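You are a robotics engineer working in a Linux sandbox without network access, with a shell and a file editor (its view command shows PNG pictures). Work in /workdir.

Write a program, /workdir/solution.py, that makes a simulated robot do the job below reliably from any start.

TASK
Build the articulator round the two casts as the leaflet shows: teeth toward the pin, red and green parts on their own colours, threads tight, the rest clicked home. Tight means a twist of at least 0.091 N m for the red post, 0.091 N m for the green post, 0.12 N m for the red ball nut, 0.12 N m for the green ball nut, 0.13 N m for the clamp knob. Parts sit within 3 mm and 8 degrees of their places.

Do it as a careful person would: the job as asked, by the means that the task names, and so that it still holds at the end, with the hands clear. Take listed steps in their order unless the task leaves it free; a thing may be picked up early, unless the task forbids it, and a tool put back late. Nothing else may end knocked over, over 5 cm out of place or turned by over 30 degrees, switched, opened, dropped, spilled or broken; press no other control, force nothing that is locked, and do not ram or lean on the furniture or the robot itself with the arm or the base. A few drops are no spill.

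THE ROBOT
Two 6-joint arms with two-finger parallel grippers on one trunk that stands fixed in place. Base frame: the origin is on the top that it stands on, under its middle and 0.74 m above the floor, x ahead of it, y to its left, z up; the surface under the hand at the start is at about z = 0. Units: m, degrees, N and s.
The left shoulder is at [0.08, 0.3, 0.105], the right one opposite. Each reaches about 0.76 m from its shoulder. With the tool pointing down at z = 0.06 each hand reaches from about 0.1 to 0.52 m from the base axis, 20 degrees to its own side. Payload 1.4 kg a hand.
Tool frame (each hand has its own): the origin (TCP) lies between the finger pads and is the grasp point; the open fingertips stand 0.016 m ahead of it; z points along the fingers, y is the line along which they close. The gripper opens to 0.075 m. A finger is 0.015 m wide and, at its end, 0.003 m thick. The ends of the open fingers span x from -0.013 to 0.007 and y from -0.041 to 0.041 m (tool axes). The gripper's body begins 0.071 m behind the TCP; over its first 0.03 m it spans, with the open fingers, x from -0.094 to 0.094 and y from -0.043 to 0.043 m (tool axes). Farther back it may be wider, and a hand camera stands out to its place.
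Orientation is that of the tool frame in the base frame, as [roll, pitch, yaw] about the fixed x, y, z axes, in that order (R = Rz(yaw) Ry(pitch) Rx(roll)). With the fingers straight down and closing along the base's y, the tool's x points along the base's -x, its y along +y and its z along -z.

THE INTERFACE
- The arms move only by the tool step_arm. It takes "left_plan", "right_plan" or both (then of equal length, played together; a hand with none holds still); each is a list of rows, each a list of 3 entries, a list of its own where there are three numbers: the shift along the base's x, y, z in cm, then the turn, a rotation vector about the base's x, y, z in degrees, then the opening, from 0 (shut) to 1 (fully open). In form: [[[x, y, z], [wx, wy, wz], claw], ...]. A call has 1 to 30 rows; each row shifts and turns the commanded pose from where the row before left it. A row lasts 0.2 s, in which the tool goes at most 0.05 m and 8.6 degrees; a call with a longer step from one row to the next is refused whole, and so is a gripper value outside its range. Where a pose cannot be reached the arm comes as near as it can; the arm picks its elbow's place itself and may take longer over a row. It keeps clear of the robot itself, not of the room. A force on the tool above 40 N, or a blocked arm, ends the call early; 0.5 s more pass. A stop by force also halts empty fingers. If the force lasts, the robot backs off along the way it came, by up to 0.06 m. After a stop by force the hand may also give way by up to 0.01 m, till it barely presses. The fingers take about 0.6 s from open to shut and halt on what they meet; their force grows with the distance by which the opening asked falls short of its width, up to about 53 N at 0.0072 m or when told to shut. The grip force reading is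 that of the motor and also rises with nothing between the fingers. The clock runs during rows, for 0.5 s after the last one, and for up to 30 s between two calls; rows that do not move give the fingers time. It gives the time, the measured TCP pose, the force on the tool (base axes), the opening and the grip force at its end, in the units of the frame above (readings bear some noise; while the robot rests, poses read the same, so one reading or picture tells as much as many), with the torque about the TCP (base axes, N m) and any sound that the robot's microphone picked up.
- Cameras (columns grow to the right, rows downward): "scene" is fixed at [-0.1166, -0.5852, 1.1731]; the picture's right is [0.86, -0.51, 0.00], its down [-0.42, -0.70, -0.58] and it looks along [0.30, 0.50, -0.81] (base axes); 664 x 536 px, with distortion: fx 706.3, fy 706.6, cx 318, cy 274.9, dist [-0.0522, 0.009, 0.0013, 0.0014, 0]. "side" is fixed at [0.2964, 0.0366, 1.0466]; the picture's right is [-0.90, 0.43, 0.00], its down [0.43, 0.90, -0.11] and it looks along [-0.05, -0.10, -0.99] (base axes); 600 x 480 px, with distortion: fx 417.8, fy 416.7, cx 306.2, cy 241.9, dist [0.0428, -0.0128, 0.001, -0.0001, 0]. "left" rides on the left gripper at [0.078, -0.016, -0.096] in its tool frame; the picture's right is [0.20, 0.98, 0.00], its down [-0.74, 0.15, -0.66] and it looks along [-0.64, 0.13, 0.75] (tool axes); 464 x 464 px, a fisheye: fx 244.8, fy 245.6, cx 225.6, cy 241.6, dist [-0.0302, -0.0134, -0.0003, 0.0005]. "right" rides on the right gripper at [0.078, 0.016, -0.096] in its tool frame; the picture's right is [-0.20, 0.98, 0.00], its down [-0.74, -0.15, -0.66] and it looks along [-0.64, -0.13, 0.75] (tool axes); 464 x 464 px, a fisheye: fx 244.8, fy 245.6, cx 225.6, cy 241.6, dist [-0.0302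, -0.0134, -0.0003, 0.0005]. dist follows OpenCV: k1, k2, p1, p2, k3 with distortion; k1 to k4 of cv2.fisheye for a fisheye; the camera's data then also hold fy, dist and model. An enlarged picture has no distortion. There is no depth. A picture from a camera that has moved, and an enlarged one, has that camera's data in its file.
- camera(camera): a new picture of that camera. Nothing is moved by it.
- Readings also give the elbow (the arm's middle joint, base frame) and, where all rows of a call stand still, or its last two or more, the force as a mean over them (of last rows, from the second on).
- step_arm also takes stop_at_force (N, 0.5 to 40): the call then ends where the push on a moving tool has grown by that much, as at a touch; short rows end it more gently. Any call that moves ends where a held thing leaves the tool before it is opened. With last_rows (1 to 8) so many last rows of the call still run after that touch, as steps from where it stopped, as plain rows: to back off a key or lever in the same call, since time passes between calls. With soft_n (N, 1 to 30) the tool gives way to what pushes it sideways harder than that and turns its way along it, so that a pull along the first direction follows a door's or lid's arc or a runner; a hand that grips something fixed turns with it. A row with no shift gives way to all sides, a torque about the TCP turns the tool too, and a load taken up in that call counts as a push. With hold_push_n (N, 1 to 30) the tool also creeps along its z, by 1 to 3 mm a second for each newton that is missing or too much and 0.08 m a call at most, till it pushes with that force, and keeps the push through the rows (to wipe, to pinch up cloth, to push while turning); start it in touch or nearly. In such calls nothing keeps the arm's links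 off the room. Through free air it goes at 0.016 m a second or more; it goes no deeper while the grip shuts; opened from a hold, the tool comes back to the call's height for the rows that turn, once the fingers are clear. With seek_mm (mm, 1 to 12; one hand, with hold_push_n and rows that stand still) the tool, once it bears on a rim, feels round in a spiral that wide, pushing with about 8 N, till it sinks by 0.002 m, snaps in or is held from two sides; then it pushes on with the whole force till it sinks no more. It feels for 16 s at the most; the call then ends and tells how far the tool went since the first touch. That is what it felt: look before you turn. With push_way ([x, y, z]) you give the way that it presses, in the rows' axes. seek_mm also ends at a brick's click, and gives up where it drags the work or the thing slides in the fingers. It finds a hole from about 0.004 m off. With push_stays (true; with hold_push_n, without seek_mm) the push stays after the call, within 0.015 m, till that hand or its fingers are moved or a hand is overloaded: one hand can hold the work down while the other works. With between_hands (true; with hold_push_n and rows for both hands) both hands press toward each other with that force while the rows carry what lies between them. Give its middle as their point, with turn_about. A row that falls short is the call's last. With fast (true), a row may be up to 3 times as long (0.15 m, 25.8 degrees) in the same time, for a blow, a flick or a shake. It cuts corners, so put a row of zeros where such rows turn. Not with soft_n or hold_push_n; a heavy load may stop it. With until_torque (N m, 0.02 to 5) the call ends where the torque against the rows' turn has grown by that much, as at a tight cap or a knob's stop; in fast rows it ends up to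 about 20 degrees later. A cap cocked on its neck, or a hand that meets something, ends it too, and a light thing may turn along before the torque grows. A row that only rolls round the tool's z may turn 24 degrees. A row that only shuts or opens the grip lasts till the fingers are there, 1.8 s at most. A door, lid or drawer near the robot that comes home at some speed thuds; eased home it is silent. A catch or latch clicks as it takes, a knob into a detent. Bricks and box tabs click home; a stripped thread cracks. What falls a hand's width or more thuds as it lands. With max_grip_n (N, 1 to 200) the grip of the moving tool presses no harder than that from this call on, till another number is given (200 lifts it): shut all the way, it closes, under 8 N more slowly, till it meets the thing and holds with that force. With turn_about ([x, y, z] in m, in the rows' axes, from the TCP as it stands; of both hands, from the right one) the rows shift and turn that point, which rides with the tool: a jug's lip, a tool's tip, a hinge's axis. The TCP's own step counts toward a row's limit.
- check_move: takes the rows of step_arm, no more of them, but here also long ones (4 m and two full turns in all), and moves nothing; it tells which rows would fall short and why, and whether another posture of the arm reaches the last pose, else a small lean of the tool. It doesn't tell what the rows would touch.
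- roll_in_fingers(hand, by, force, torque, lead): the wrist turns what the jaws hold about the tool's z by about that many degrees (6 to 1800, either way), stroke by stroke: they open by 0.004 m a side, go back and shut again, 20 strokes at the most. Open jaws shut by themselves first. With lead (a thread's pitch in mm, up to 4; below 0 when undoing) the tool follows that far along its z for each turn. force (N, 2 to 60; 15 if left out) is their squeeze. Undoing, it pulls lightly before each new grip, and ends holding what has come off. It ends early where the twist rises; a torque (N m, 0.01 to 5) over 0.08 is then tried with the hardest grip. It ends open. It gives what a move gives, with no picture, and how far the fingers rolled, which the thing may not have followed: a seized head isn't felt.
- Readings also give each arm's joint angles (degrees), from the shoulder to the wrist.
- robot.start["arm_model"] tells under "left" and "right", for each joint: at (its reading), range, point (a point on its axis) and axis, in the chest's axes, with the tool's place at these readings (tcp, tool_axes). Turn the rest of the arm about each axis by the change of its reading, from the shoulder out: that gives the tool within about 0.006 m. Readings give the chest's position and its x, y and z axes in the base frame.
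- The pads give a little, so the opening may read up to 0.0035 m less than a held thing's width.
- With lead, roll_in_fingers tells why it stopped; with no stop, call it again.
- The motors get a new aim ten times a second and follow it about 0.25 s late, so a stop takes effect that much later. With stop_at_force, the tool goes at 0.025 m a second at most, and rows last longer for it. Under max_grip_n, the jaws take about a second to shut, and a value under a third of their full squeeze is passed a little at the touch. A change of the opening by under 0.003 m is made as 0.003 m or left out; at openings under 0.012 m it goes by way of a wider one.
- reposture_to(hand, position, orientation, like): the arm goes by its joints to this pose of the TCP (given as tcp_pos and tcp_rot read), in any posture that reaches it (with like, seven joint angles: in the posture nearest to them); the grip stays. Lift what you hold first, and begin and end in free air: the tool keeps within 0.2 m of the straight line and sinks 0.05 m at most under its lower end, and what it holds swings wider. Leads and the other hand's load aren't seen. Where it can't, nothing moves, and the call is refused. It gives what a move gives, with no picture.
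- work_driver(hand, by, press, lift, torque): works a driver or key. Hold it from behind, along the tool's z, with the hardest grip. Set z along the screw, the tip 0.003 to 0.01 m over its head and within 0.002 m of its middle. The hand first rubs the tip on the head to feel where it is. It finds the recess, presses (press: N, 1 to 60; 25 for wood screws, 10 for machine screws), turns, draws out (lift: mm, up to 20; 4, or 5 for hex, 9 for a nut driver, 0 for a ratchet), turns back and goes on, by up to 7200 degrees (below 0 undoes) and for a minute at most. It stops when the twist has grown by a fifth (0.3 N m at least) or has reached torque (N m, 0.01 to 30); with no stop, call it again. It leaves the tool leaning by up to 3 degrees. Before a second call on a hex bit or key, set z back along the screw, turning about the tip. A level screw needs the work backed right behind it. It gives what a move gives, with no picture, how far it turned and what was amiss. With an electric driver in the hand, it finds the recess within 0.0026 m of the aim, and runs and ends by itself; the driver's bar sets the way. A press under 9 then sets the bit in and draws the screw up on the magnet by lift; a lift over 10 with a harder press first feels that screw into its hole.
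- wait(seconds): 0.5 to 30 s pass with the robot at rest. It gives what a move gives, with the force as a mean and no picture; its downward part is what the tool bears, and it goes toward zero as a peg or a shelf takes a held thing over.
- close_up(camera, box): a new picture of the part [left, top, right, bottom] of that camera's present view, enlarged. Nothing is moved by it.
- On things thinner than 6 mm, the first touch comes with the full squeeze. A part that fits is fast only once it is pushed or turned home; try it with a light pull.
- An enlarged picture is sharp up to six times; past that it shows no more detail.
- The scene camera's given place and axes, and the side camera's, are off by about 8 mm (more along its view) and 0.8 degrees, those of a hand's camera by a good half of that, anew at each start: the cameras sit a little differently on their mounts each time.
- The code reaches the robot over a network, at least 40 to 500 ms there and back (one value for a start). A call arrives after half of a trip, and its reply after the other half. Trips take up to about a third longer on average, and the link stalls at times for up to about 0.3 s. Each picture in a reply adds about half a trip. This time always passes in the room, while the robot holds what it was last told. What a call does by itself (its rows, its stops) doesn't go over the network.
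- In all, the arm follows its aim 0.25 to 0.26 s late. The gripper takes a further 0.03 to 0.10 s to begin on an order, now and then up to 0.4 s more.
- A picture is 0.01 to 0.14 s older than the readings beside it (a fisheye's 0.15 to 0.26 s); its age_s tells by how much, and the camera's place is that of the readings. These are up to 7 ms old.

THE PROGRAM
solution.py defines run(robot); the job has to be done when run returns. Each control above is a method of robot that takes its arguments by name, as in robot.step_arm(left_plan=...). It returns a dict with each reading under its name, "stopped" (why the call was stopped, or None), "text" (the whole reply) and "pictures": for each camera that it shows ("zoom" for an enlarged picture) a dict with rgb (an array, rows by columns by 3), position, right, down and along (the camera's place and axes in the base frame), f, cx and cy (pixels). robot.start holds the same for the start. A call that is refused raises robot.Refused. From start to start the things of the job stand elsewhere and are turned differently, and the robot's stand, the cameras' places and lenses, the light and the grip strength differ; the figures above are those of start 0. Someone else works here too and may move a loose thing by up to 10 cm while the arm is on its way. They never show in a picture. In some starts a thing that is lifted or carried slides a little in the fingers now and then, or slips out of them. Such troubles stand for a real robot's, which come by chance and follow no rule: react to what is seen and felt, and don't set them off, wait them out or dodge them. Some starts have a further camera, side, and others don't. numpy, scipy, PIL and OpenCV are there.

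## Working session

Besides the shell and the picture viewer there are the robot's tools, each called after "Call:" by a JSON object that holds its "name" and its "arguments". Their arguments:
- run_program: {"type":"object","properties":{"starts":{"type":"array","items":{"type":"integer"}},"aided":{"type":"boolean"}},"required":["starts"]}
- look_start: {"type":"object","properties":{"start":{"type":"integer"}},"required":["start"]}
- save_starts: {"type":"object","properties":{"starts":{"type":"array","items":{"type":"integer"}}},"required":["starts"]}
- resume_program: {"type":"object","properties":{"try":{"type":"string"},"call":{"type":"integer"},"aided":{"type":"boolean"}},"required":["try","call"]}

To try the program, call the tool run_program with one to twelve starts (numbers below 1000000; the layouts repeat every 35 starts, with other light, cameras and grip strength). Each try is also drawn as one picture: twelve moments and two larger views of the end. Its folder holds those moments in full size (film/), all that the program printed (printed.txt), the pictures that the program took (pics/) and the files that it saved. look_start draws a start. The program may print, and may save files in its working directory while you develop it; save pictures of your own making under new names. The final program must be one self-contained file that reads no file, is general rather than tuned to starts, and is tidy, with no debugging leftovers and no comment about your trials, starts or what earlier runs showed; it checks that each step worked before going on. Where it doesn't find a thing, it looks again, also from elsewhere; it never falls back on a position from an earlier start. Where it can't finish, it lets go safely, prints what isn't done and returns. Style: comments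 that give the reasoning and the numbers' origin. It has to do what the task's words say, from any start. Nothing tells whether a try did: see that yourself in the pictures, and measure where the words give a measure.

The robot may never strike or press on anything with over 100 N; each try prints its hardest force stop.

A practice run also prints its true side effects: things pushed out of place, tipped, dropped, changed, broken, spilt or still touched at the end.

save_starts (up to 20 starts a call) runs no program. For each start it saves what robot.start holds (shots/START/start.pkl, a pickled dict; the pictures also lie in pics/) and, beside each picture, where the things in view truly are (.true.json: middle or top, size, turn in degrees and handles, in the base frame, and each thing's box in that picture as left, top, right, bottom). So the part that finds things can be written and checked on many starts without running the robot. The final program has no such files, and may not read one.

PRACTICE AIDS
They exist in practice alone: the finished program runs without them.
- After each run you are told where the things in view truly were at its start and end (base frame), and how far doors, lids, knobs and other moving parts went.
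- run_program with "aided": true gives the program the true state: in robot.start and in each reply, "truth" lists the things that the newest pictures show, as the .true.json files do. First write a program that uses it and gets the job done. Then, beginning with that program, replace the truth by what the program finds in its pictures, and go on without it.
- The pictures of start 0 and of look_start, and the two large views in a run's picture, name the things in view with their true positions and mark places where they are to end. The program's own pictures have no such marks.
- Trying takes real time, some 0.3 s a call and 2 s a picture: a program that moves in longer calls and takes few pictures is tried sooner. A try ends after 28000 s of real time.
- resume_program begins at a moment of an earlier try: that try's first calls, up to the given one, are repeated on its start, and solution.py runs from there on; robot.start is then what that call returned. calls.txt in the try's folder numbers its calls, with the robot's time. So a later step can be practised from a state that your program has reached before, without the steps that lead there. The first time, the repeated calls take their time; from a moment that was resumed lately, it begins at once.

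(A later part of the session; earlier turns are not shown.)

```bash
cd /workdir && cat src/36_belief.py src/40_view.py
```

```text
# ======================================================================================
# What is believed about the arms, the cameras and the parts: one extended Kalman filter. The
# readings are off by degrees, so every picture of a part also calibrates the arm that took it.
# A twist is (speed at the base origin, turn), so that a point p moves by speed + turn x p.
# ======================================================================================

def skew(v):
    return np.array([[0, -v[2], v[1]], [v[2], 0, -v[0]], [-v[1], v[0], 0]])


def twist_from_step(T):
    """Turns a step of pose T, as nudged() takes it, into a twist."""
    matrix = np.eye(6)
    matrix[:3, 3:] = skew(T[:3, 3])
    return matrix


class Node:
    """A pose within its parent's."""

    def __init__(self, value, parent=None):
        self.value, self.parent = value, parent

    @property
    def T(self):
        return self.value if self.parent is None else self.parent.T @ self.value

    def changed(self, value, step):
        return nudged(value, step)

    def twists(self):
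        """The twist that each of its own unknowns gives it."""
        outer = np.eye(3) if self.parent is None else self.parent.T[:3, :3]
        return twist_from_step(self.T) @ np.kron(np.eye(2), outer)


class Body(Node):
    def __init__(self, shape, value, parent=None):
        super().__init__(value, parent)
        self.shape = shape


class Wrist(Node):
    """The true tool pose of an arm. Its unknowns are six joint offsets, six amounts of play, and
    how far joints 2 to 4 sag under the arm's weight (radians per N m)."""

    # The offsets are the task's "2 to 6 degrees"; play and sag were measured against a fixed part.
    PLAY = np.array([0.16, 0.1, 0.12, 0.1, 0.1, 0.16]) * DEG
    SPREAD = np.r_[np.array([1.2, 1.2, 1.5, 2.0, 1.5, 3.0]) * DEG, PLAY, np.array([0.1, 0.25, 0.4]) * DEG]

    def __init__(self, side, reading):
        super().__init__(np.r_[np.zeros(12), np.array([0.05, 0.3, 0.3]) * DEG])
        self.side, self.reading = side, reading
        self.cache = None, None, None

    def error(self, reading):
        """True joint angles less the read ones."""
        error = self.value[:6] + self.value[6:12]
        error[1:4] += self.value[12:] * weight_torques(reading)
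        return error

    @property
    def q(self):
        return self.reading + self.error(self.reading)

    @property
    def T(self):
        if self.cache[0] is not self.value or self.cache[1] is not self.reading:
            self.cache = self.value, self.reading, forward(self.side, self.q)
        return self.cache[2]

    def changed(self, value, step):
        return value + step

    def twists(self):
        joints = twist_from_step(self.T) @ jacobian(self.side, self.q)
        return np.c_[joints, joints, joints[:, 1:4] * weight_torques(self.reading)]


class Belief:
    """Evidence is first proposed, which moves the nodes, and then either accepted or rejected."""

    def __init__(self):
        self.slots, self.covariance = {}, np.zeros((0, 0))
        self.before = self.step = self.after = None

    def add(self, node, spread):
        """Takes a node in, or forgets all that was known of it; spread are standard deviations."""
        if node not in self.slots:
            count = len(self.covariance)
            self.slots[node] = slice(count, count + len(spread))
            self.covariance = np.pad(self.covariance, (0, len(spread)))
        self.covariance[self.slots[node]] = self.covariance[:, self.slots[node]] = 0
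        self.loosen(node, spread)

    def loosen(self, node, spread):
        spread = np.asarray(spread, float)
        self.covariance[self.slots[node], self.slots[node]] += np.diag(spread ** 2) if spread.ndim == 1 else spread

    def twists(self, node):
        """The twist that each unknown gives a node."""
        matrix = np.zeros((6, len(self.covariance)))
        while node is not None:
            if node in self.slots:
                matrix[:, self.slots[node]] = node.twists()
            node = node.parent
        return matrix

    def doubt(self, node, against=None, point=None):
        """Covariance of the shift (at point) and turn of a node as seen from another."""
        rows = np.linalg.inv(twist_from_step(node.T if point is None else pose(point))) @ (
            self.twists(node) - self.twists(against))
        return rows @ self.covariance @ rows.T

    def hand_over(self, node, parent):
        """Gives a node another parent, leaving it where it is."""
        relative, T = self.twists(node) - self.twists(parent), node.T
        node.parent, node.value = parent, T if parent is None else inv(parent.T) @ T
        change = np.eye(len(self.covariance))
        change[self.slots[node]] = np.linalg.solve(node.twists(), relative)
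        self.covariance = change @ self.covariance @ change.T

    def move_arm(self, wrist, reading):
        """A joint that has turned by a degree or so has taken up its play anew."""
        kept = np.exp(-np.abs(reading - wrist.reading) / (1.0 * DEG) - 0.03)
        scale = np.ones(len(self.covariance))
        scale[self.slots[wrist]][6:12] = kept
        self.covariance *= np.outer(scale, scale)
        drift = 0.15 * DEG * np.sqrt(np.abs(reading - wrist.reading))   # for all that this model leaves out
        self.loosen(wrist, np.r_[drift, wrist.PLAY * np.sqrt(1 - kept ** 2), np.zeros(3)])
        wrist.value, wrist.reading = wrist.value * scale[self.slots[wrist]], reading

    def propose(self, evidence):
        """One Gauss-Newton step. Each item of evidence holds the rows that make a measured quantity
        of the unknowns, its information matrix, and that matrix times what the quantity lacks."""
        count = len(self.covariance)
        if self.before is None:
            self.before, self.step = {node: node.value for node in self.slots}, np.zeros(count)
        information, pull = np.zeros((count, count)), np.zeros(count)
        for rows, weight, lack in evidence:
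            information += rows.T @ weight @ rows
            pull += rows.T @ lack
        used = np.flatnonzero(information.any(0))
        information, reach = information[np.ix_(used, used)], self.covariance[:, used]
        gain = reach @ np.linalg.inv(np.eye(len(used)) + information @ reach[used])
        self.step = gain @ (pull[used] + information @ self.step[used])
        self.after = gain @ information, reach
        for node, slot in self.slots.items():
            if self.step[slot].any() or node.value is not self.before[node]:
                node.value = node.changed(self.before[node], self.step[slot])

    def surprise(self):
        """By how many standard deviations the proposal moves the unknown that it moves most."""
        return np.abs(self.step / np.sqrt(np.diag(self.covariance) + 1e-14)).max()

    def accept(self):
        covariance = self.covariance - self.after[0] @ self.after[1].T
        self.covariance, self.before = (covariance + covariance.T) / 2, None

    def reject(self):
        for node, value in (self.before or {}).items():
            node.value = value
        self.before = None

    def state(self, node, point, direction, lack, spread, against=None):
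        """Accepts as known that a point of a node lies farther along a direction by lack."""
        row = np.r_[direction, np.cross(point, direction)] @ (self.twists(node) - self.twists(against))
        self.propose([(row[None], np.array([[spread ** -2.0]]), np.array([lack * spread ** -2.0]))])
        self.accept()


# ======================================================================================
# Pictures, and fitting shapes to them by their edges.
# ======================================================================================

def ramp(value, low, high):
    return np.clip((value - low) / (high - low), 0, 1)


def sample(image, u, v):
    """Bilinear samples of an image at two equally shaped 2-D arrays of pixel places."""
    return cv2.remap(image, u.astype(np.float32), v.astype(np.float32), cv2.INTER_LINEAR,
                     borderMode=cv2.BORDER_REPLICATE)


def neutral_colour(rgb):
    """The colour that this camera gives to grey: the bench fills most of a whole picture."""
    pixels = rgb.reshape(-1, 3)[::7].astype(float)
    pixels = pixels[pixels.mean(1) > np.percentile(pixels.mean(1), 55)]
    return np.median(pixels / pixels.mean(1, keepdims=True), 0)


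class View:
    """A picture without distortion. It is of use till its camera is next moved."""

    def __init__(self, rgb, focal, centre, camera, neutral, blur=0.7):
        self.focal, self.centre, self.camera = focal, np.asarray(centre, float), camera
        self.size = np.array(rgb.shape[1::-1])
        self.image = cv2.GaussianBlur(rgb.astype(np.float32), (0, 0), blur) / np.float32(neutral)
        self.maps, self.valid, self.blockers = {}, None, np.zeros((0, 4))

    @property
    def T(self):
        return self.camera.T

    def project(self, points):
        local = apply(inv(self.T), points)
        return self.centre + self.focal * local[..., :2] / np.maximum(local[..., 2:], 1e-3)

    def rays(self, pixels):
        """Directions through pixels, scaled to unit depth."""
        flat = (np.asarray(pixels) - self.centre) / self.focal
        return np.concatenate([flat, np.ones_like(flat[..., :1])], -1) @ self.T[:3, :3].T

    def on_level(self, pixels, z):
        rays, eye = self.rays(pixels), self.T[:3, 3]
        return eye + rays * ((z - eye[2]) / np.minimum(rays[..., 2:], -1e-6))

    def shows(self, pixels, border=3):
        return ((pixels >= border) & (pixels < self.size - 1 - border)).all(-1)

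    def unblocked(self, points):
        """Which points have none of the robot's spheres between them and the eye."""
        eye = self.T[:3, 3]
        sights, centres = points - eye, self.blockers[:, :3] - eye
        along = unit(sights) @ centres.T
        return ~(((centres ** 2).sum(1) - along ** 2 < self.blockers[:, 3] ** 2) & (along > 0)
                 & (along < np.linalg.norm(sights, axis=1)[:, None])).any(1)

    def likeness(self, colour):
        """How well each pixel suits a colour class, from 0 to 1."""
        if "hsv" not in self.maps:
            hue, saturation, value = cv2.split(cv2.cvtColor(self.image, cv2.COLOR_RGB2HSV))
            # Grain gives dark pixels a false colour, so their saturation counts for less.
            self.maps["hsv"] = hue, saturation * value / (value + 10), value
        if colour not in self.maps:
            hue, saturation, value = self.maps["hsv"]
            if colour in PAINTS:
                middle, width, least = PAINTS[colour]
                off = np.abs((hue - middle + 180) % 360 - 180)
                like = ramp(off, 1.5 * width, 0.8 * width) * ramp(saturation, 0.7 * least, 1.3 * least)
            elif colour == BLACK:                       # it may shine nearly as bright as the bench
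                like = ramp(saturation, 0.34, 0.18) * ramp(value / np.percentile(value[::4, ::4], 80), 1.0, 0.65)
            elif colour in (WHITE, STEEL):              # the thin shadow beside a part is much darker
                like = ramp(saturation, 0.34, 0.18) * ramp(value / (cv2.blur(value, (31, 31)) + 1), 0.33, 0.55)
            else:
                like = np.ones_like(hue)
            self.maps[colour] = like.astype(np.float32)
        return self.maps[colour]

    def shade(self):
        """Brightness against that of the bench nearby."""
        if "shade" not in self.maps:
            self.likeness(ANY)
            _, saturation, value = self.maps["hsv"]
            coarse, grey = value[::8, ::8], saturation[::8, ::8] < 0.15
            level = np.median(coarse[grey]) if grey.any() else 128.0
            local = ndimage.median_filter(np.where(grey & (coarse > 0.45 * level), coarse, level), 15)
            self.maps["shade"] = value / (cv2.resize(local.astype(np.float32), value.shape[::-1]) + 1)
        return self.maps["shade"]

    def face_likeness(self, colour):
        """As likeness(), but stricter on black and white: it is for the middle of a face."""
        if colour == BLACK:
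            return self.likeness(colour) * ramp(self.shade(), 0.9, 0.7)
        if colour == WHITE:
            return self.likeness(colour) * ramp(self.shade(), 0.6, 0.95)
        return self.likeness(colour)

    def plain_edges(self):
        """The pixels of edges that have no paint beside them."""
        if "plain" not in self.maps:
            grey = cv2.GaussianBlur(self.image.mean(2), (0, 0), 1.0)
            slope = cv2.magnitude(cv2.Sobel(grey, -1, 1, 0), cv2.Sobel(grey, -1, 0, 1)) / 4 / (grey + 30)
            self.maps["plain"] = ramp(slope, 0.04, 0.08) * cv2.erode(self.likeness(STEEL) + self.likeness(BLACK),
                                                                     np.ones((5, 5))).clip(0, 1)
        return self.maps["plain"]

    def steps(self, colour, lone, shrink):
        """For a coarse search: 16 maps, one for each direction, of how well a place suits an edge that
        has the colour in that direction and, if lone, not in the other. They are shrunk by a factor."""
        def shrunk(image):
            return cv2.resize(image, None, fx=1 / shrink, fy=1 / shrink, interpolation=cv2.INTER_AREA)
        if ("slopes", shrink) not in self.maps:
            image = shrunk(self.image)
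            du, dv = (cv2.Sobel(image, -1, 1 - k, k) / 4 / (image.mean(2, keepdims=True) + 30) for k in (0, 1))
            uu, uv, vv = (du * du).sum(2), (du * dv).sum(2), (dv * dv).sum(2)
            squares = [c * c * uu + 2 * c * s * uv + s * s * vv for c, s in circle(1, 16)[:8].tolist()]
            self.maps["slopes", shrink] = [square / (square + 0.09 ** 2) * ramp(square / (uu + vv + 1e-9), 0.6, 0.9)
                                           for square in squares]
        if (colour, lone, shrink) not in self.maps:
            like, maps = shrunk(self.likeness(colour)), []
            for k, (c, s) in enumerate(circle(1.6, 16)):
                ahead, behind = (cv2.warpAffine(like, np.array([[1, 0, -g * c], [0, 1, -g * s]]), like.shape[::-1])
                                 for g in (1, -1))
                suits = self.maps["slopes", shrink][k % 8] * (0.15 + 0.85 * ahead)
                if lone and colour in PAINTS:
                    suits *= 1 - 0.7 * behind
                maps.append(cv2.GaussianBlur(cv2.dilate(suits, np.ones((3, 3))), (3, 3), 0.8))
            self.maps[colour, lone, shrink] = (np.array(maps) * 255).astype(np.uint8)
        return self.maps[colour, lone, shrink]


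def first_hit(bodies, eye, rays):
    """Depth, colour class and body number of what each ray meets first."""
    depth = np.full(len(rays), np.inf)
    colour, number = np.full(len(rays), NONE), np.full(len(rays), -1)
    directions = unit(rays)
    for n, body in enumerate(bodies):
        T, shape = body.T, body.shape
        middle = apply(T, shape.middle) - eye
        near = np.flatnonzero(middle @ middle - (directions @ middle) ** 2 < shape.radius ** 2)
        if len(near):
            t, piece = shape.cast((eye - T[:3, 3]) @ T[:3, :3], rays[near] @ T[:3, :3])
            nearer = t < depth[near]
            which = near[nearer]
            depth[which], colour[which], number[which] = t[nearer], shape.colours[piece[nearer]], n
    return depth, colour, number


class Edges:
    """Samples, a few pixels apart, of the edges of one body that a view should show."""

    BESIDE = 2.5                                        # px: past the blur of an edge

    def __init__(self, view, body, bodies, spacing=5.0, everywhere=False, blocked=True):
        self.view, self.body = view, body
        T, camera = body.T, view.T
        eye = camera[:3, 3]
        points, tangents = body.shape.outline((eye - T[:3, 3]) @ T[:3, :3])
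        world = apply(T, points)
        pixels = view.project(world)
        along = view.project(world + tangents @ T[:3, :3].T * EDGE_STEP * MM) - pixels
        length = np.linalg.norm(along, axis=1)
        depth = (world - eye) @ camera[:3, 2]
        keep = np.diff(np.floor(np.cumsum(np.minimum(length, spacing)) / spacing), prepend=0) > 0
        keep = np.flatnonzero(keep & (view.shows(pixels) | everywhere) & (depth > 0.02))
        met = first_hit(bodies, eye, view.rays(pixels[keep]))[0]
        keep = keep[(met > depth[keep] - 0.7 * MM) & (view.unblocked(world[keep]) if blocked else True)]
        self.points, self.pixels = points[keep], pixels[keep]
        self.normals = unit(along[keep][:, ::-1] * (1, -1))
        beside = np.r_[self.pixels - self.BESIDE * self.normals, self.pixels + self.BESIDE * self.normals]
        met, colour, number = (a.reshape(2, -1) for a in first_hit(bodies, eye, view.rays(beside)))
        self.colours = colour
        # Where only the shading changes, the light may well hide the edge.
        self.plain = (colour[0] != colour[1]) | (np.abs(np.diff(np.minimum(met, 9), axis=0)[0]) > 6 * MM)
        self.due = np.where(self.plain, 1.0, 0.25).astype(np.float32)

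    def slide(self, shifts, shrink):
        """How well the edges suit the picture when moved by each of the shifts (in shrunk pixels)."""
        painted = np.isin(self.colours, list(PAINTS)) * 2 + (self.colours > ANY)
        side = (painted[1] >= painted[0]).astype(int)
        colours, lone = np.maximum(self.colours[side, np.arange(len(side))], ANY), self.colours[0] != self.colours[1]
        toward = self.normals * (2 * side - 1)[:, None]
        direction = np.round(np.arctan2(toward[:, 1], toward[:, 0]) * 8 / math.pi).astype(int) % 16
        places = np.round((self.pixels + 0.5) / shrink - 0.5).astype(int)
        total = np.zeros(len(shifts), np.float32)
        for colour, alone in set(zip(colours.tolist(), lone.tolist())):
            rows, maps = (colours == colour) & (lone == alone), self.view.steps(colour, alone, shrink)
            u, v = ((places[rows, k, None] + shifts[:, k]).clip(0, maps.shape[2 - k] - 1) for k in (0, 1))
            total += self.due[rows] @ maps[direction[rows, None], v, u]
        return total / (255 * max(self.due.sum(), 1))

    def measure(self, reach):
        """Keeps the three best steps in the picture along each normal, within reach pixels."""
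        view, count = self.view, len(self.points)
        if not count:
            self.offsets = self.quality = np.zeros((0, 3))
            return
        steps = np.arange(-reach - 2, reach + 3)
        u, v = (self.pixels[:, k, None] + self.normals[:, k, None] * steps for k in (0, 1))
        du, dv = -1.5 * self.normals[:, 1:], 1.5 * self.normals[:, :1]
        before, profile, after = (sample(view.image, u + k * du, v + k * dv) for k in (-1, 0, 1))
        sideways = np.linalg.norm(after - before, axis=2)[:, 1:-1] * 2 / 3
        profile = (before + profile + after) / 3
        slope = np.linalg.norm(profile[:, 2:] - profile[:, :-2], axis=2)
        contrast = slope / (profile[:, 1:-1].mean(2) + 30)
        quality = contrast ** 2 / (contrast ** 2 + 0.09 ** 2)       # grain alone gives about 0.03
        quality *= ramp(sideways / (slope + 1e-6), 1.0, 0.45)
        u, v = u[:, 1:-1], v[:, 1:-1]
        for side, sign in ((0, -1), (1, 1)):
            du, dv = (sign * self.BESIDE * self.normals[:, k, None] for k in (0, 1))
            own, other = self.colours[side], self.colours[1 - side]
            for colour in set(own.tolist()) - {NONE, ANY}:
                rows = own == colour
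                # Seen at a glancing angle, as near an outline, paint shines grey; so look farther in too.
                near, far = (sample(view.likeness(colour), (u + k * du)[rows], (v + k * dv)[rows]) for k in (1, 3))
                quality[rows] *= 0.15 + 0.85 * np.maximum(near, 0.7 * far)
                rows &= other == NONE
                if colour in PAINTS and rows.any():                 # an outline has that paint on one side only
                    quality[rows] *= 1 - 0.7 * sample(view.likeness(colour), (u - du)[rows], (v - dv)[rows])
        left, here, right = slope[:, :-2], slope[:, 1:-1], slope[:, 2:]
        quality = quality[:, 1:-1] * ((here >= left) & (here > right))
        offsets = steps[2:-2] + 0.5 * (right - left) / np.maximum(2 * here - left - right, 1e-6)
        best = np.argsort(-quality * np.exp(-0.5 * (steps[2:-2] / reach) ** 2), 1)[:, :3]
        self.quality = np.take_along_axis(quality, best, 1)
        self.offsets = np.take_along_axis(offsets, best, 1).clip(-reach - 1, reach + 1)

    def misses(self, tolerance):
        """For the present poses: world points, their misses in pixels, and how far to trust these."""
        world = apply(self.body.T, self.points)
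        moved = ((self.view.project(world) - self.pixels) * self.normals).sum(1)
        misses = self.offsets - moved[:, None]
        trust = self.quality / (1 + (misses / tolerance) ** 2) ** 2
        best = trust.argmax(1)[:, None]
        return world, np.take_along_axis(misses, best, 1)[:, 0], np.take_along_axis(trust, best, 1)[:, 0]

    def support(self, tolerance=2.0):
        """How much of the edges that must show was found, and how much there is of them."""
        return self.due @ self.misses(tolerance)[2], self.due.sum()

    def equations(self, tolerance):
        """Normal equations for a twist of the body against the camera."""
        world, miss, trust = self.misses(tolerance)
        camera = self.view.T
        local = apply(inv(camera), world)
        scale = self.view.focal / local[:, 2]
        across = (self.normals * local[:, :2]).sum(1) / local[:, 2]
        gradient = (np.c_[self.normals, -across] * scale[:, None]) @ camera[:3, :3].T
        rows = np.c_[gradient, np.cross(world, gradient)]
        # Rounded corners and the shapes' own errors are alike all along an edge, so a sample counts as
        # good to a pixel or 0.25 mm at best, and no body for more than 60 samples.
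        weight = trust * np.where(self.plain, 1, 0.6)
        weight /= max(1, weight.sum() / 60) * np.maximum(max(1, 0.5 * tolerance), 0.25 * MM * scale) ** 2
        return (rows.T * weight) @ rows, (rows.T * weight) @ miss


def square_of(reach, step=1):
    line = np.arange(-(reach // step), reach // step + 1) * step
    return np.stack(np.meshgrid(line, line), -1).reshape(-1, 2)


def catch(belief, view, group, bodies):
    """Evidence of where in the picture a group of bodies is, from sliding their edges as far as the
    first of them is in doubt."""
    body, camera = group[0], view.T
    middle = apply(body.T, body.shape.middle)
    local = apply(inv(camera), middle)
    local[2] = max(local[2], 0.05)
    gradient = np.c_[np.eye(2), -local[:2] / local[2]] @ camera[:3, :3].T * view.focal / local[2]
    doubt = gradient @ belief.doubt(body, view.camera, middle)[:3, :3] @ gradient.T + np.eye(2)
    reach = 3.5 * math.sqrt(np.linalg.eigvalsh(doubt)[1])
    sets = [Edges(view, member, bodies, 8.0) for member in group] if reach > 9 else []
    count = sum(len(edges.points) for edges in sets)
    if count < 8:
        return []
    shrink = int(np.clip(round(0.6 * MM * view.focal / local[2]), 2, 4))
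    shifts = square_of(min(int(reach / shrink), 70))
    far = ((shifts @ np.linalg.inv(doubt)) * shifts).sum(1) * shrink ** 2
    shifts, far = shifts[far < 16], far[far < 16]
    scores = sum(edges.slide(shifts, shrink) * len(edges.points) for edges in sets) / count
    shift = shifts[np.argmax(scores - 0.004 * far)] * shrink
    rows = np.c_[gradient, np.cross(middle, gradient)] @ (belief.twists(body) - belief.twists(view.camera))
    return [(rows, np.eye(2) / shrink ** 2, shift / shrink ** 2)]


def fit(belief, view, group, others=(), reach=10, slide=True, rounds=1):
    """Proposes the belief that lays the edges of a group of bodies on those in a view; others only
    hide them. Returns for each how much of its edges was found, and how much of them should show."""
    bodies = list(group) + [body for body in others if body not in group]
    belief.propose(catch(belief, view, group, bodies) if slide else [])
    for reach in [reach] * rounds + [6] * (reach > 9) + [4, 3]:
        sets = [Edges(view, body, bodies, 5.0 if reach < 8 else 7.0) for body in group]
        for edges in sets:
            edges.measure(reach)
        for tolerance in np.array([0.8, 0.55, 0.4, 0.4]) * reach:
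            belief.propose([(belief.twists(edges.body) - belief.twists(view.camera), *edges.equations(tolerance))
                            for edges in sets if len(edges.points)])
    return np.array([edges.support() for edges in sets])
```

```bash
cd /workdir && cat src/44_camera.py src/50_arm.py src/60_find.py src/62_room.py
```

```text
def picture_pose(picture):
    u, _, v = np.linalg.svd(np.c_[picture["right"], picture["down"], picture["along"]])
    return pose(picture["position"], u @ v)


class Camera(Node):
    """Takes enlarged pictures, which have no distortion, of given places."""

    def __init__(self, robot, belief, name, wrist=None):
        picture = robot.start["pictures"][name]
        T = picture_pose(picture)
        super().__init__(T if wrist is None else inv(forward(name, wrist.reading)) @ T, wrist)
        self.robot, self.belief, self.name, self.lens, self.given = robot, belief, name, picture, self.value
        # The task puts a fixed camera 8 mm and 0.8 degrees off, and a hand's by a good half of that.
        belief.add(self, np.repeat([8 * MM, 0.8 * DEG], 3) * (1.0 if wrist is None else 0.6))
        self.size = np.array(picture["rgb"].shape[1::-1])
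        self.neutral = neutral_colour(picture["rgb"])

    def pixels(self, flat):
        """Where the whole picture shows the directions (x, y, 1), to a pixel or two."""
        lens, radius = self.lens, np.maximum(np.linalg.norm(flat, axis=-1, keepdims=True), 1e-9)
        bent = np.arctan(radius) if lens.get("model") == "fisheye" else radius
        k1, k2 = lens.get("dist", (0, 0))[:2]
        return (lens["cx"], lens["cy"]) + lens["f"] * flat / radius * bent * (1 + k1 * bent ** 2 + k2 * bent ** 4)

    def sees(self, points, border=8):
        local = apply(inv(self.T), points)
        pixels = self.pixels(local[..., :2] / np.maximum(local[..., 2:], 1e-3))
        return (local[..., 2] > 0.02) & ((pixels > border) & (pixels < self.size - border)).all(-1)

    def look(self, points, margin=0.0):
        """An enlarged picture of those of the points that are in view, or None."""
        points = np.reshape(points, (-1, 3))
        local = apply(inv(self.T), points[self.sees(points, 0)])
        if not len(local):
            return None
        flat, room = local[:, :2] / local[:, 2:], margin / local[:, 2:]
        low, high = (flat - room).min(0), (flat + room).max(0)
        half = self.size * max(((high - low) / self.size).max(), 1 / (6 * self.lens["f"])) / 2
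        # The picture is the rectangle round the box's straightened corners, so the box is the one
        # that fits inside the corners of the rectangle that is wanted.
        corners = self.pixels((low + high) / 2 + half * np.array([[[-1, -1], [1, -1]], [[-1, 1], [1, 1]]]))
        box = np.r_[np.maximum([corners[:, 0, 0].max(), corners[0, :, 1].max()], 0),
                    np.minimum([corners[:, 1, 0].min(), corners[1, :, 1].min()], self.size - 1)].round()
        if (box[2:] - box[:2]).min() < 12:
            return None
        picture = self.robot.close_up(camera=self.name, box=box.astype(int).tolist())["pictures"]["zoom"]
        if self.parent is not None:                     # the arm creeps, and the picture has the newest reading
            self.belief.move_arm(self.parent, inverse(self.name, picture_pose(picture) @ inv(self.given)))
        return View(picture["rgb"], picture["f"], (picture["cx"], picture["cy"]), self, self.neutral)


# ======================================================================================
# Moving an arm. Joint angles are true ones, as believed, unless they are called readings.
# ======================================================================================

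FULL_OPENING = 0.075
# Fitted to the logged aims, readings and forces of many moves: the stiffness of the joints (N m per
# radian), and how far a sliding joint trails its aim (give or take 0.2 degrees).
STIFFNESS = np.array([80, 80, 80, 10, 10, 10])
LAG = np.array([0.4, 0.85, 1.0, 0.82, 0.84, 1.0]) * DEG


def read_pose(reply, side):
    return pose(reply[side + "_tcp_pos"], Rotation.from_euler("xyz", reply[side + "_tcp_rot"], degrees=True).as_matrix())


def joint_line(*stations, step=2 * DEG):
    return np.vstack([stations[0]] + [np.linspace(a, b, 2 + int(np.abs(b - a).max() / step))[1:]
                                      for a, b in zip(stations, stations[1:])])


class Arm:
    def __init__(self, robot, belief, side):
        self.robot, self.belief, self.side = robot, belief, side
        self.aim = read_pose(robot.start, side)         # the commanded pose, which the rows count from
        self.wrist = Wrist(side, inverse(side, self.aim))
        belief.add(self.wrist, Wrist.SPREAD)
        self.camera = Camera(robot, belief, side, self.wrist)
        self.fingers = [Body(finger(way), np.eye(4), self.wrist) for way in (-1, 1)]
        self.opening, self.load, self.held_width, self.clicks = FULL_OPENING, None, 0.0, 0
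        # Turned to its own side and drawn up, it is out of the other's way and of the fixed cameras'.
        self.parking = np.array([95 if side == "left" else -95, -25, 94, 80, 0, 0]) * DEG
        self.note(robot.start)

    def note(self, reply):
        self.reply, self.width = reply, reply[self.side + "_gripper_width"]
        self.force, self.torque = (np.array(reply[self.side + name]) for name in ("_wrist_force", "_torque"))
        self.clicks += "click" in reply.get("text", "")
        self.belief.move_arm(self.wrist, inverse(self.side, read_pose(reply, self.side)))
        for body, way in zip(self.fingers, (-1, 1)):
            body.value = pose(Y * way * self.width / 2)

    def spheres(self, q):
        """Its bulk in a posture, without the thin blades of the fingers."""
        fingers = finger_spheres(self.width)
        hand = np.vstack([fingers[fingers[:, 3] > 0.012], hand_spheres(self.side)])
        return np.vstack([placed(forward(self.side, q), hand), link_spheres(self.side, q)])

    def reading_for(self, q):
        return q - self.wrist.error(q - self.wrist.error(q))

    def room(self, q):
        """As joint_room(), for the readings that go with these angles."""
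        return joint_room(q - self.wrist.value[:6])

    def send(self, aims, **options):
        """Plays one row for each of the joint aims. Tells whether all of them were carried out."""
        rows, longest = [], 3 if options.get("fast") else 1
        for q in aims:
            T = forward(self.side, np.clip(q, JOINT_LOW, JOINT_HIGH))
            step = difference(T, self.aim)
            count = 1 + int(max(np.linalg.norm(step[:3]) / 0.048, np.linalg.norm(step[3:]) / (8.4 * DEG)) / longest)
            rows += [[(step[:3] * 100 / count).tolist(), (step[3:] / DEG / count).tolist(),
                      self.opening / FULL_OPENING]] * count
            self.aim = T
        for first in range(0, len(rows), 30):
            self.note(self.robot.step_arm(**{self.side + "_plan": rows[first:first + 30]}, **options))
            if self.reply["stopped"] or "out of reach" in self.reply["text"]:
                self.regain_aim()
                return False
        return True

    def regain_aim(self):
        """After a call that ended early the commanded pose is known only if the reply tells of it."""
        reply, self.aim = self.reply, read_pose(self.reply, self.side)
        if "now the measured one" not in reply["text"]:
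            try:
                self.note(self.robot.reposture_to(hand=self.side, position=reply[self.side + "_tcp_pos"],
                                                  orientation=reply[self.side + "_tcp_rot"],
                                                  like=reply[self.side + "_joint angles"]))
            except self.robot.Refused:
                pass

    def follow(self, path, speed=0.045, bias=0.0, **options):
        """Moves along a dense joint path, speed metres a row at most and gently at both ends."""
        readings = np.array([self.wrist.reading] + [self.reading_for(q) for q in path[1:]])
        poses = forward(self.side, readings)
        steps = np.array([difference(b, a) for a, b in zip(poses, poses[1:])])
        # The longest turn of a row, 8.6 degrees, counts as much as its longest shift, 0.05 m.
        lengths = np.maximum(np.linalg.norm(steps[:, :3], axis=1), np.linalg.norm(steps[:, 3:], axis=1) / 3.1) + 1e-9
        gone = np.cumsum(lengths) - lengths / 2
        rows = np.r_[0, np.cumsum(lengths / np.minimum(speed, 0.004 + 0.7 * np.minimum(gone, lengths.sum() - gone)))]
        times = np.linspace(0, rows[-1], 2 + int(rows[-1]))
        readings = np.stack([np.interp(times, rows, column) for column in readings.T], 1)
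        aims, way = [], np.zeros(6)
        for before, after in zip(readings, readings[1:]):
            way = np.where(np.abs(after - before) > 0.02 * DEG, np.sign(after - before), way)
            aims.append(after + LAG * way + bias)
        return self.send(aims + aims[-1:], **options)

    def line_to(self, T):
        """The joint path that takes the tool straight to T, leaning it only where it must."""
        start = self.wrist.T
        step = difference(T, start)
        count = 2 + int(max(np.linalg.norm(step[:3]) / (3 * MM), np.linalg.norm(step[3:]) / (2 * DEG)))
        poses = np.array([nudged(start, step * share) for share in np.linspace(0, 1, count)])
        path = inverse(self.side, poses)
        if self.room(path[1:]).min() < 0:
            path = np.where(self.room(path)[:, None] < 0, inverse_leaning(self.side, poses), path)
        if np.isnan(path).any():
            raise Setback("the arm does not reach")
        return path

    def point_jacobian(self, point):
        matrix = jacobian(self.side, self.wrist.q)
        matrix[:3] += np.cross(matrix[3:].T, point - self.wrist.T[:3, 3]).T
        return matrix

    def fine_turns(self, point, shift, turn):
        """The turns of joints 2, 4, 5 and 6 that shift a point of the hand and turn it about the
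        vertical. The wrist joints run smoothly, and joint 2 alone makes the last way down."""
        turns = np.zeros(6)
        turns[[1, 3, 4, 5]] = np.linalg.solve(self.point_jacobian(point)[np.ix_([0, 1, 2, 5], [1, 3, 4, 5])],
                                              np.r_[shift, turn])
        return turns

    def bias_for(self, point, force):
        """How far the aim must lie beyond the joints for a point of the hand to exert a force."""
        return self.point_jacobian(point)[:3].T @ force / STIFFNESS

    def creep(self, turns):
        """Turns joints by small angles, watching the readings; the others are left at rest."""
        goal = self.wrist.reading + turns
        for _ in range(5):
            miss = (goal - self.wrist.reading) * (turns != 0)
            way = np.sign(miss) * (np.abs(miss) > np.array([1, 1.5, 1.5, 1, 1, 3]) * 0.05 * DEG)
            lead = inverse(self.side, self.aim) - self.wrist.reading
            if not way.any():
                break
            # A joint that is already being dragged the right way follows further; any other is led
            # a little short, since taking an overshoot back is the harder thing.
            lead = np.where(lead * way > 0.6 * LAG, lead + 0.03 * DEG * way, 0.75 * LAG * way)
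            self.send([self.wrist.reading + (lead + miss) * (way != 0)] * 2)
        self.relax()

    def sink(self, angle, bias=0.0):
        """Lowers the hand by joint 2 alone, so that friction holds the others where they were set."""
        start, second = self.wrist.reading, np.eye(6)[1]
        shares = np.linspace(0, 1, 3 + int(abs(angle) / (0.5 * DEG)))[1:]
        aims = [start + second * (LAG[1] * np.sign(angle) + angle * share) for share in shares]
        return self.send(aims + [aims[-1] + bias / 2, aims[-1] + bias])

    def relax(self):
        self.send([self.wrist.reading])

    def set_grip(self, opening, **options):
        self.opening = float(opening)
        return self.send([inverse(self.side, self.aim)], **options)


# ======================================================================================
# Finding parts. A picture is redrawn as if the camera looked straight down, so that a part looks
# much the same wherever it lies, and the edges of each way that it can lie are slid over it.
# ======================================================================================

PLAN_SCALE = 0.7 * MM                                   # per pixel on the bench


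def from_above(view, centre, half):
    """The square round a point of the bench, as the same eye would see it looking straight down."""
    eye, size = view.T[:3, 3], round(2 * half / PLAN_SCALE)
    camera = Node(inv(view.T) @ pose(eye, TOOL_DOWN), view.camera)
    focal = eye[2] / PLAN_SCALE
    middle = size / 2 - ((centre - eye) @ TOOL_DOWN)[:2] / PLAN_SCALE
    grid = np.stack(np.meshgrid(np.arange(size), np.arange(size)), -1)
    ground = eye + np.dstack([(grid - middle) / focal, np.ones((size, size))]) @ TOOL_DOWN * eye[2]
    source = view.project(ground.reshape(-1, 3)).reshape(size, size, 2)
    above = View(sample(view.image, source[..., 0], source[..., 1]), focal, middle, camera, 1.0, blur=0.4)
    coarse = ground[::6, ::6]
    seen = view.unblocked(coarse.reshape(-1, 3)).reshape(coarse.shape[:2]) & (coarse[..., 0] > BENCH_EDGE)
    above.valid = view.shows(source) & (cv2.resize(seen.astype(np.uint8), (size, size)) > 0)
    return above


def silhouette(project, bodies, shape, margin):
    """The pixels of a picture of that shape which bodies cover, grown by a margin."""
    mask = np.zeros(shape, np.uint8)
    for body in bodies:
        T = body.T
        for corners in body.shape.corners:
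            cv2.fillConvexPoly(mask, cv2.convexHull(project(apply(T, corners)).round().astype(np.int32)), 1)
    return cv2.dilate(mask, np.ones((2 * margin + 1, 2 * margin + 1))) > 0


def colour_match(view, body, others):
    """How well the faces of a body, away from their edges, have the colours that they should."""
    corners = view.project(apply(body.T, body.shape.hull))
    low, high = corners.min(0).clip(0, view.size - 9), corners.max(0).clip(9, view.size)
    step = max(1.5, math.sqrt(np.prod(high - low)) / 24)
    u, v = np.meshgrid(np.arange(low[0], high[0], step), np.arange(low[1], high[1], step))
    _, colours, numbers = first_hit([body, *others], view.T[:3, 3], view.rays(np.c_[u.ravel(), v.ravel()]))
    colours = np.where(numbers == 0, colours, NONE).reshape(u.shape)
    total = weight = 0.0
    for colour in set(colours.ravel().tolist()) - {NONE, ANY}:
        inside = ndimage.binary_erosion(colours == colour)
        if inside.sum() > 3:                            # small faces count for more than their area
            total += math.sqrt(inside.sum()) * sample(view.face_likeness(colour), u, v)[inside].mean()
            weight += math.sqrt(inside.sum())
    return total / weight if weight else 0.0


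def suggestions(above, part, rests, free):
    """Poses of a part that suit a picture from above, the best first. Its middle is sought only where
    the free pixels hold enough of its colour, or of edges if it is as grey as the bench."""
    shape, found = part.shape, []
    shrink = 2 if shape.radius < 0.055 else 4
    content = above.plain_edges() if part.colour in (WHITE, STEEL) else above.face_likeness(part.colour)
    size = round(min(1.5 * shape.radius, 0.035) / PLAN_SCALE) | 1
    likely = (cv2.blur(content * free, (size, size)) > 0.07) & above.valid
    places = np.argwhere(likely[::shrink, ::shrink])[:, ::-1]
    for up in rests if len(places) else ():
        upright = abs(up[2]) > 0.999
        turn = 2 * math.pi / (part.spins if upright else 1)
        # Its rim turns by no more than the edge maps forgive, which is two of their pixels either way.
        count = 1 if upright and part.spins == ROUND else round(turn * shape.radius / (4.5 * shrink * PLAN_SCALE))
        # Over a window this wide, parallax moves its top against its foot by no more than that either.
        window = min(0.25, 6 * shrink * PLAN_SCALE * above.T[2, 3] / np.ptp(shape.hull @ up))
        windows = (places - places.min(0)) * shrink * PLAN_SCALE // window
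        for number in np.unique(windows, axis=0):
            here = places[(windows == number).all(1)]
            middle = (here.min(0) + here.max(0)) // 2
            for T in part.resting(up, np.arange(count) * turn / count):
                mark = apply(T, shape.middle_of(part.colour))
                body = Body(shape, shifted(T, above.on_level(middle * shrink, mark[2]) - mark))
                scores = Edges(above, body, [body], 3.0 * shrink, everywhere=True).slide(here - middle, shrink)
                for _ in range(2):
                    best = here[scores.argmax()]
                    found.append((scores.max(), shifted(T, above.on_level(best * shrink, mark[2]) - mark)))
                    scores[np.abs(here - best).max(1) * shrink * PLAN_SCALE < 0.015] = 0
    found.sort(key=lambda item: -item[0])
    kept = []                                           # no more than three tries at one place
    for score, T in found:
        middle = apply(T, shape.middle)
        if score > max(0.3, 0.6 * found[0][0]) and sum(np.linalg.norm(middle - other) < 0.015 for other in kept) < 3:
            kept.append(middle)
            yield T


def lies_flat(T):
    return np.abs(T[2, :3]).max() > 0.99


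def free_spread(T, place, height):
    """Standard deviations for a part that rests on something. One that leans may lean more or less."""
    return [place, place, height] + [(0.5 if lies_flat(T) else 9) * DEG] * 2 + [8 * DEG]


def lowest_of(part, T):
    return apply(T, part.shape.hull)[:, 2].min()


def slid_to(view, part, T, level):
    """The pose that looks the same in a view, but rests on a surface at that level."""
    sight = view.T[:3, 3] - apply(T, part.shape.middle)
    return shifted(T, sight / sight[2] * (level - lowest_of(part, T)))


def trial(view, part, T, others):
    """Fits a part by itself, from a pose. Returns a score from 0 to 1, and the pose."""
    belief, body = Belief(), Body(part.shape, T)
    belief.add(body, free_spread(T, 2 * MM, 4 * MM))
    (found, count), = fit(belief, view, [body], others, reach=8, slide=False)
    if found < 0.25 * count:
        return 0.0, T
    whole = Edges(view, body, [body], everywhere=True, blocked=False).due.sum()
    score = found / (0.6 * count + 0.4 * whole + 4) * colour_match(view, body, others)
    return score, slid_to(view, part, body.T, lowest_of(part, T))


# ======================================================================================
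# What else is on the bench. Nothing is known of it but that it is not bare bench: wherever a camera
# sees bare bench, the line of sight is empty, and the rest of the room counts as taken.
# ======================================================================================

BENCH_EDGE = -0.05                                      # the bench begins just behind the arms' plates


class Room:
    CELL, LEVEL, TOP = 4 * MM, 8 * MM, 0.4
    LOW, HIGH = np.array([-0.2, -0.95]), np.array([0.9, 0.95])

    def __init__(self):
        self.shape = tuple(((self.HIGH - self.LOW) / self.CELL).round().astype(int))
        self.glimpses, self.heights, self.field = [], np.zeros(self.shape), None

    def cells(self, points):
        return (points[..., :2] - self.LOW) / self.CELL - 0.5

    def glimpse(self, camera, rgb, blockers):
        """Keeps the smooth grey pixels of a whole picture, till the cameras are calibrated."""
        image = cv2.GaussianBlur(rgb.astype(np.float32) / np.float32(camera.neutral), (0, 0), 1.0)
        grey = image.mean(2)
        slope = cv2.magnitude(cv2.Sobel(image, -1, 1, 0), cv2.Sobel(image, -1, 0, 1)).max(2) / 8 / (grey + 25)
        bare = (slope < 0.02) & (np.ptp(image, axis=2) < 0.16 * (grey + 15)) & (grey > 0.2 * np.percentile(grey, 80))
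        reading = camera.parent and camera.parent.reading
        self.glimpses.append((camera, reading, bare.astype(np.uint8), blockers))

    def bare_ground(self, glimpse, bodies):
        """The eye of a glimpse, and the cells behind which it saw bench or one of the known bodies."""
        camera, reading, bare, blockers = glimpse
        T = camera.T if reading is None else forward(camera.name, reading + camera.parent.error(reading)) @ camera.value
        eye = T[:3, 3]
        grid = (np.dstack(np.meshgrid(*map(np.arange, self.shape), indexing="ij")) + 0.5) * self.CELL + self.LOW
        local = apply(inv(T), at_height(grid.reshape(-1, 2), 0)).reshape(*self.shape, 3)
        pixels = camera.pixels(local[..., :2] / np.maximum(local[..., 2:], 1e-3)).astype(np.float32)
        seen = cv2.remap(bare, pixels, None, cv2.INTER_NEAREST) > 0

        def shadow(points):
            return self.cells(eye + (points - eye) * eye[2] / np.maximum(eye[2] - points[:, 2:], 0.02))[:, ::-1]
        seen |= silhouette(shadow, bodies, self.shape, 2)
        seen &= (local[..., 2] > 0.3 * np.linalg.norm(local, axis=2)) & ((pixels > 0) & (pixels < camera.size)).all(2)
        seen = seen.astype(np.uint8)
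        for sphere in blockers[blockers[:, 2] + blockers[:, 3] < eye[2]]:
            rim = sphere[:3] + at_height(circle(sphere[3], 8), 0) @ swing(Z, unit(sphere[:3] - eye)).T
            cv2.fillConvexPoly(seen, cv2.convexHull(shadow(rim).round().astype(np.int32)), 0)
        # The faces of things are smooth too, but they are small and their edges cut them off.
        seen = cv2.morphologyEx(seen, cv2.MORPH_OPEN, np.ones((3, 3)))
        _, labels, stats, _ = cv2.connectedComponentsWithStats(seen, connectivity=4)
        return eye, seen * (stats[labels, cv2.CC_STAT_AREA] * self.CELL ** 2 > 0.02)

    def carve(self, bodies):
        """Works out how high things may stand in each cell, and how far each point is from them."""
        levels = np.arange(0, self.TOP, self.LEVEL)
        votes = np.zeros((len(levels),) + self.shape, np.uint8)
        for glimpse in self.glimpses:
            eye, bare = self.bare_ground(glimpse, bodies)
            for level, z in enumerate(levels[levels < 0.85 * eye[2]]):
                scale = 1 - z / eye[2]
                shrinking = np.c_[scale * np.eye(2), (1 - scale) * self.cells(eye)[::-1]]
                votes[level] += cv2.warpAffine(bare, shrinking, self.shape[::-1], flags=cv2.INTER_NEAREST)
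        empty = votes >= 2
        heights = np.where(empty.any(0), levels[empty.argmax(0)], self.TOP)
        # No line of sight passes over the leaflets at the back. They lean away by 30 degrees or so.
        behind = cv2.distanceTransform((heights > 0).astype(np.uint8), cv2.DIST_L2, 5) * self.CELL
        x = self.LOW[0] + self.CELL * np.arange(self.shape[0])[:, None]
        heights = np.where((x > 0.47) & (behind > 0), np.minimum(heights, 0.02 + 2.2 * behind), heights)
        self.heights = heights * (x > BENCH_EDGE + 0.02)
        flat = np.array([cv2.distanceTransform((self.heights <= z).astype(np.uint8), cv2.DIST_L2, 5) for z in levels])
        squares = (np.minimum(flat, 25) * self.CELL) ** 2
        for level in range(len(levels) - 1, 0, -1):
            for drop in range(2, min(level, 12) + 1):
                np.minimum(squares[level], squares[level - drop] + ((drop - 1) * self.LEVEL) ** 2, out=squares[level])
            np.minimum(squares[level], squares[level - 1], out=squares[level])
        self.field = np.sqrt(squares).astype(np.float16)

    def distance(self, points):
        if self.field is None:
            return points[..., 2]
        cells = self.cells(points).round().astype(int).clip(0, np.subtract(self.shape, 1))
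        level = (points[..., 2] / self.LEVEL).round().astype(int).clip(0, len(self.field) - 1)
        return np.minimum(points[..., 2], self.field[level, cells[..., 0], cells[..., 1]])
```

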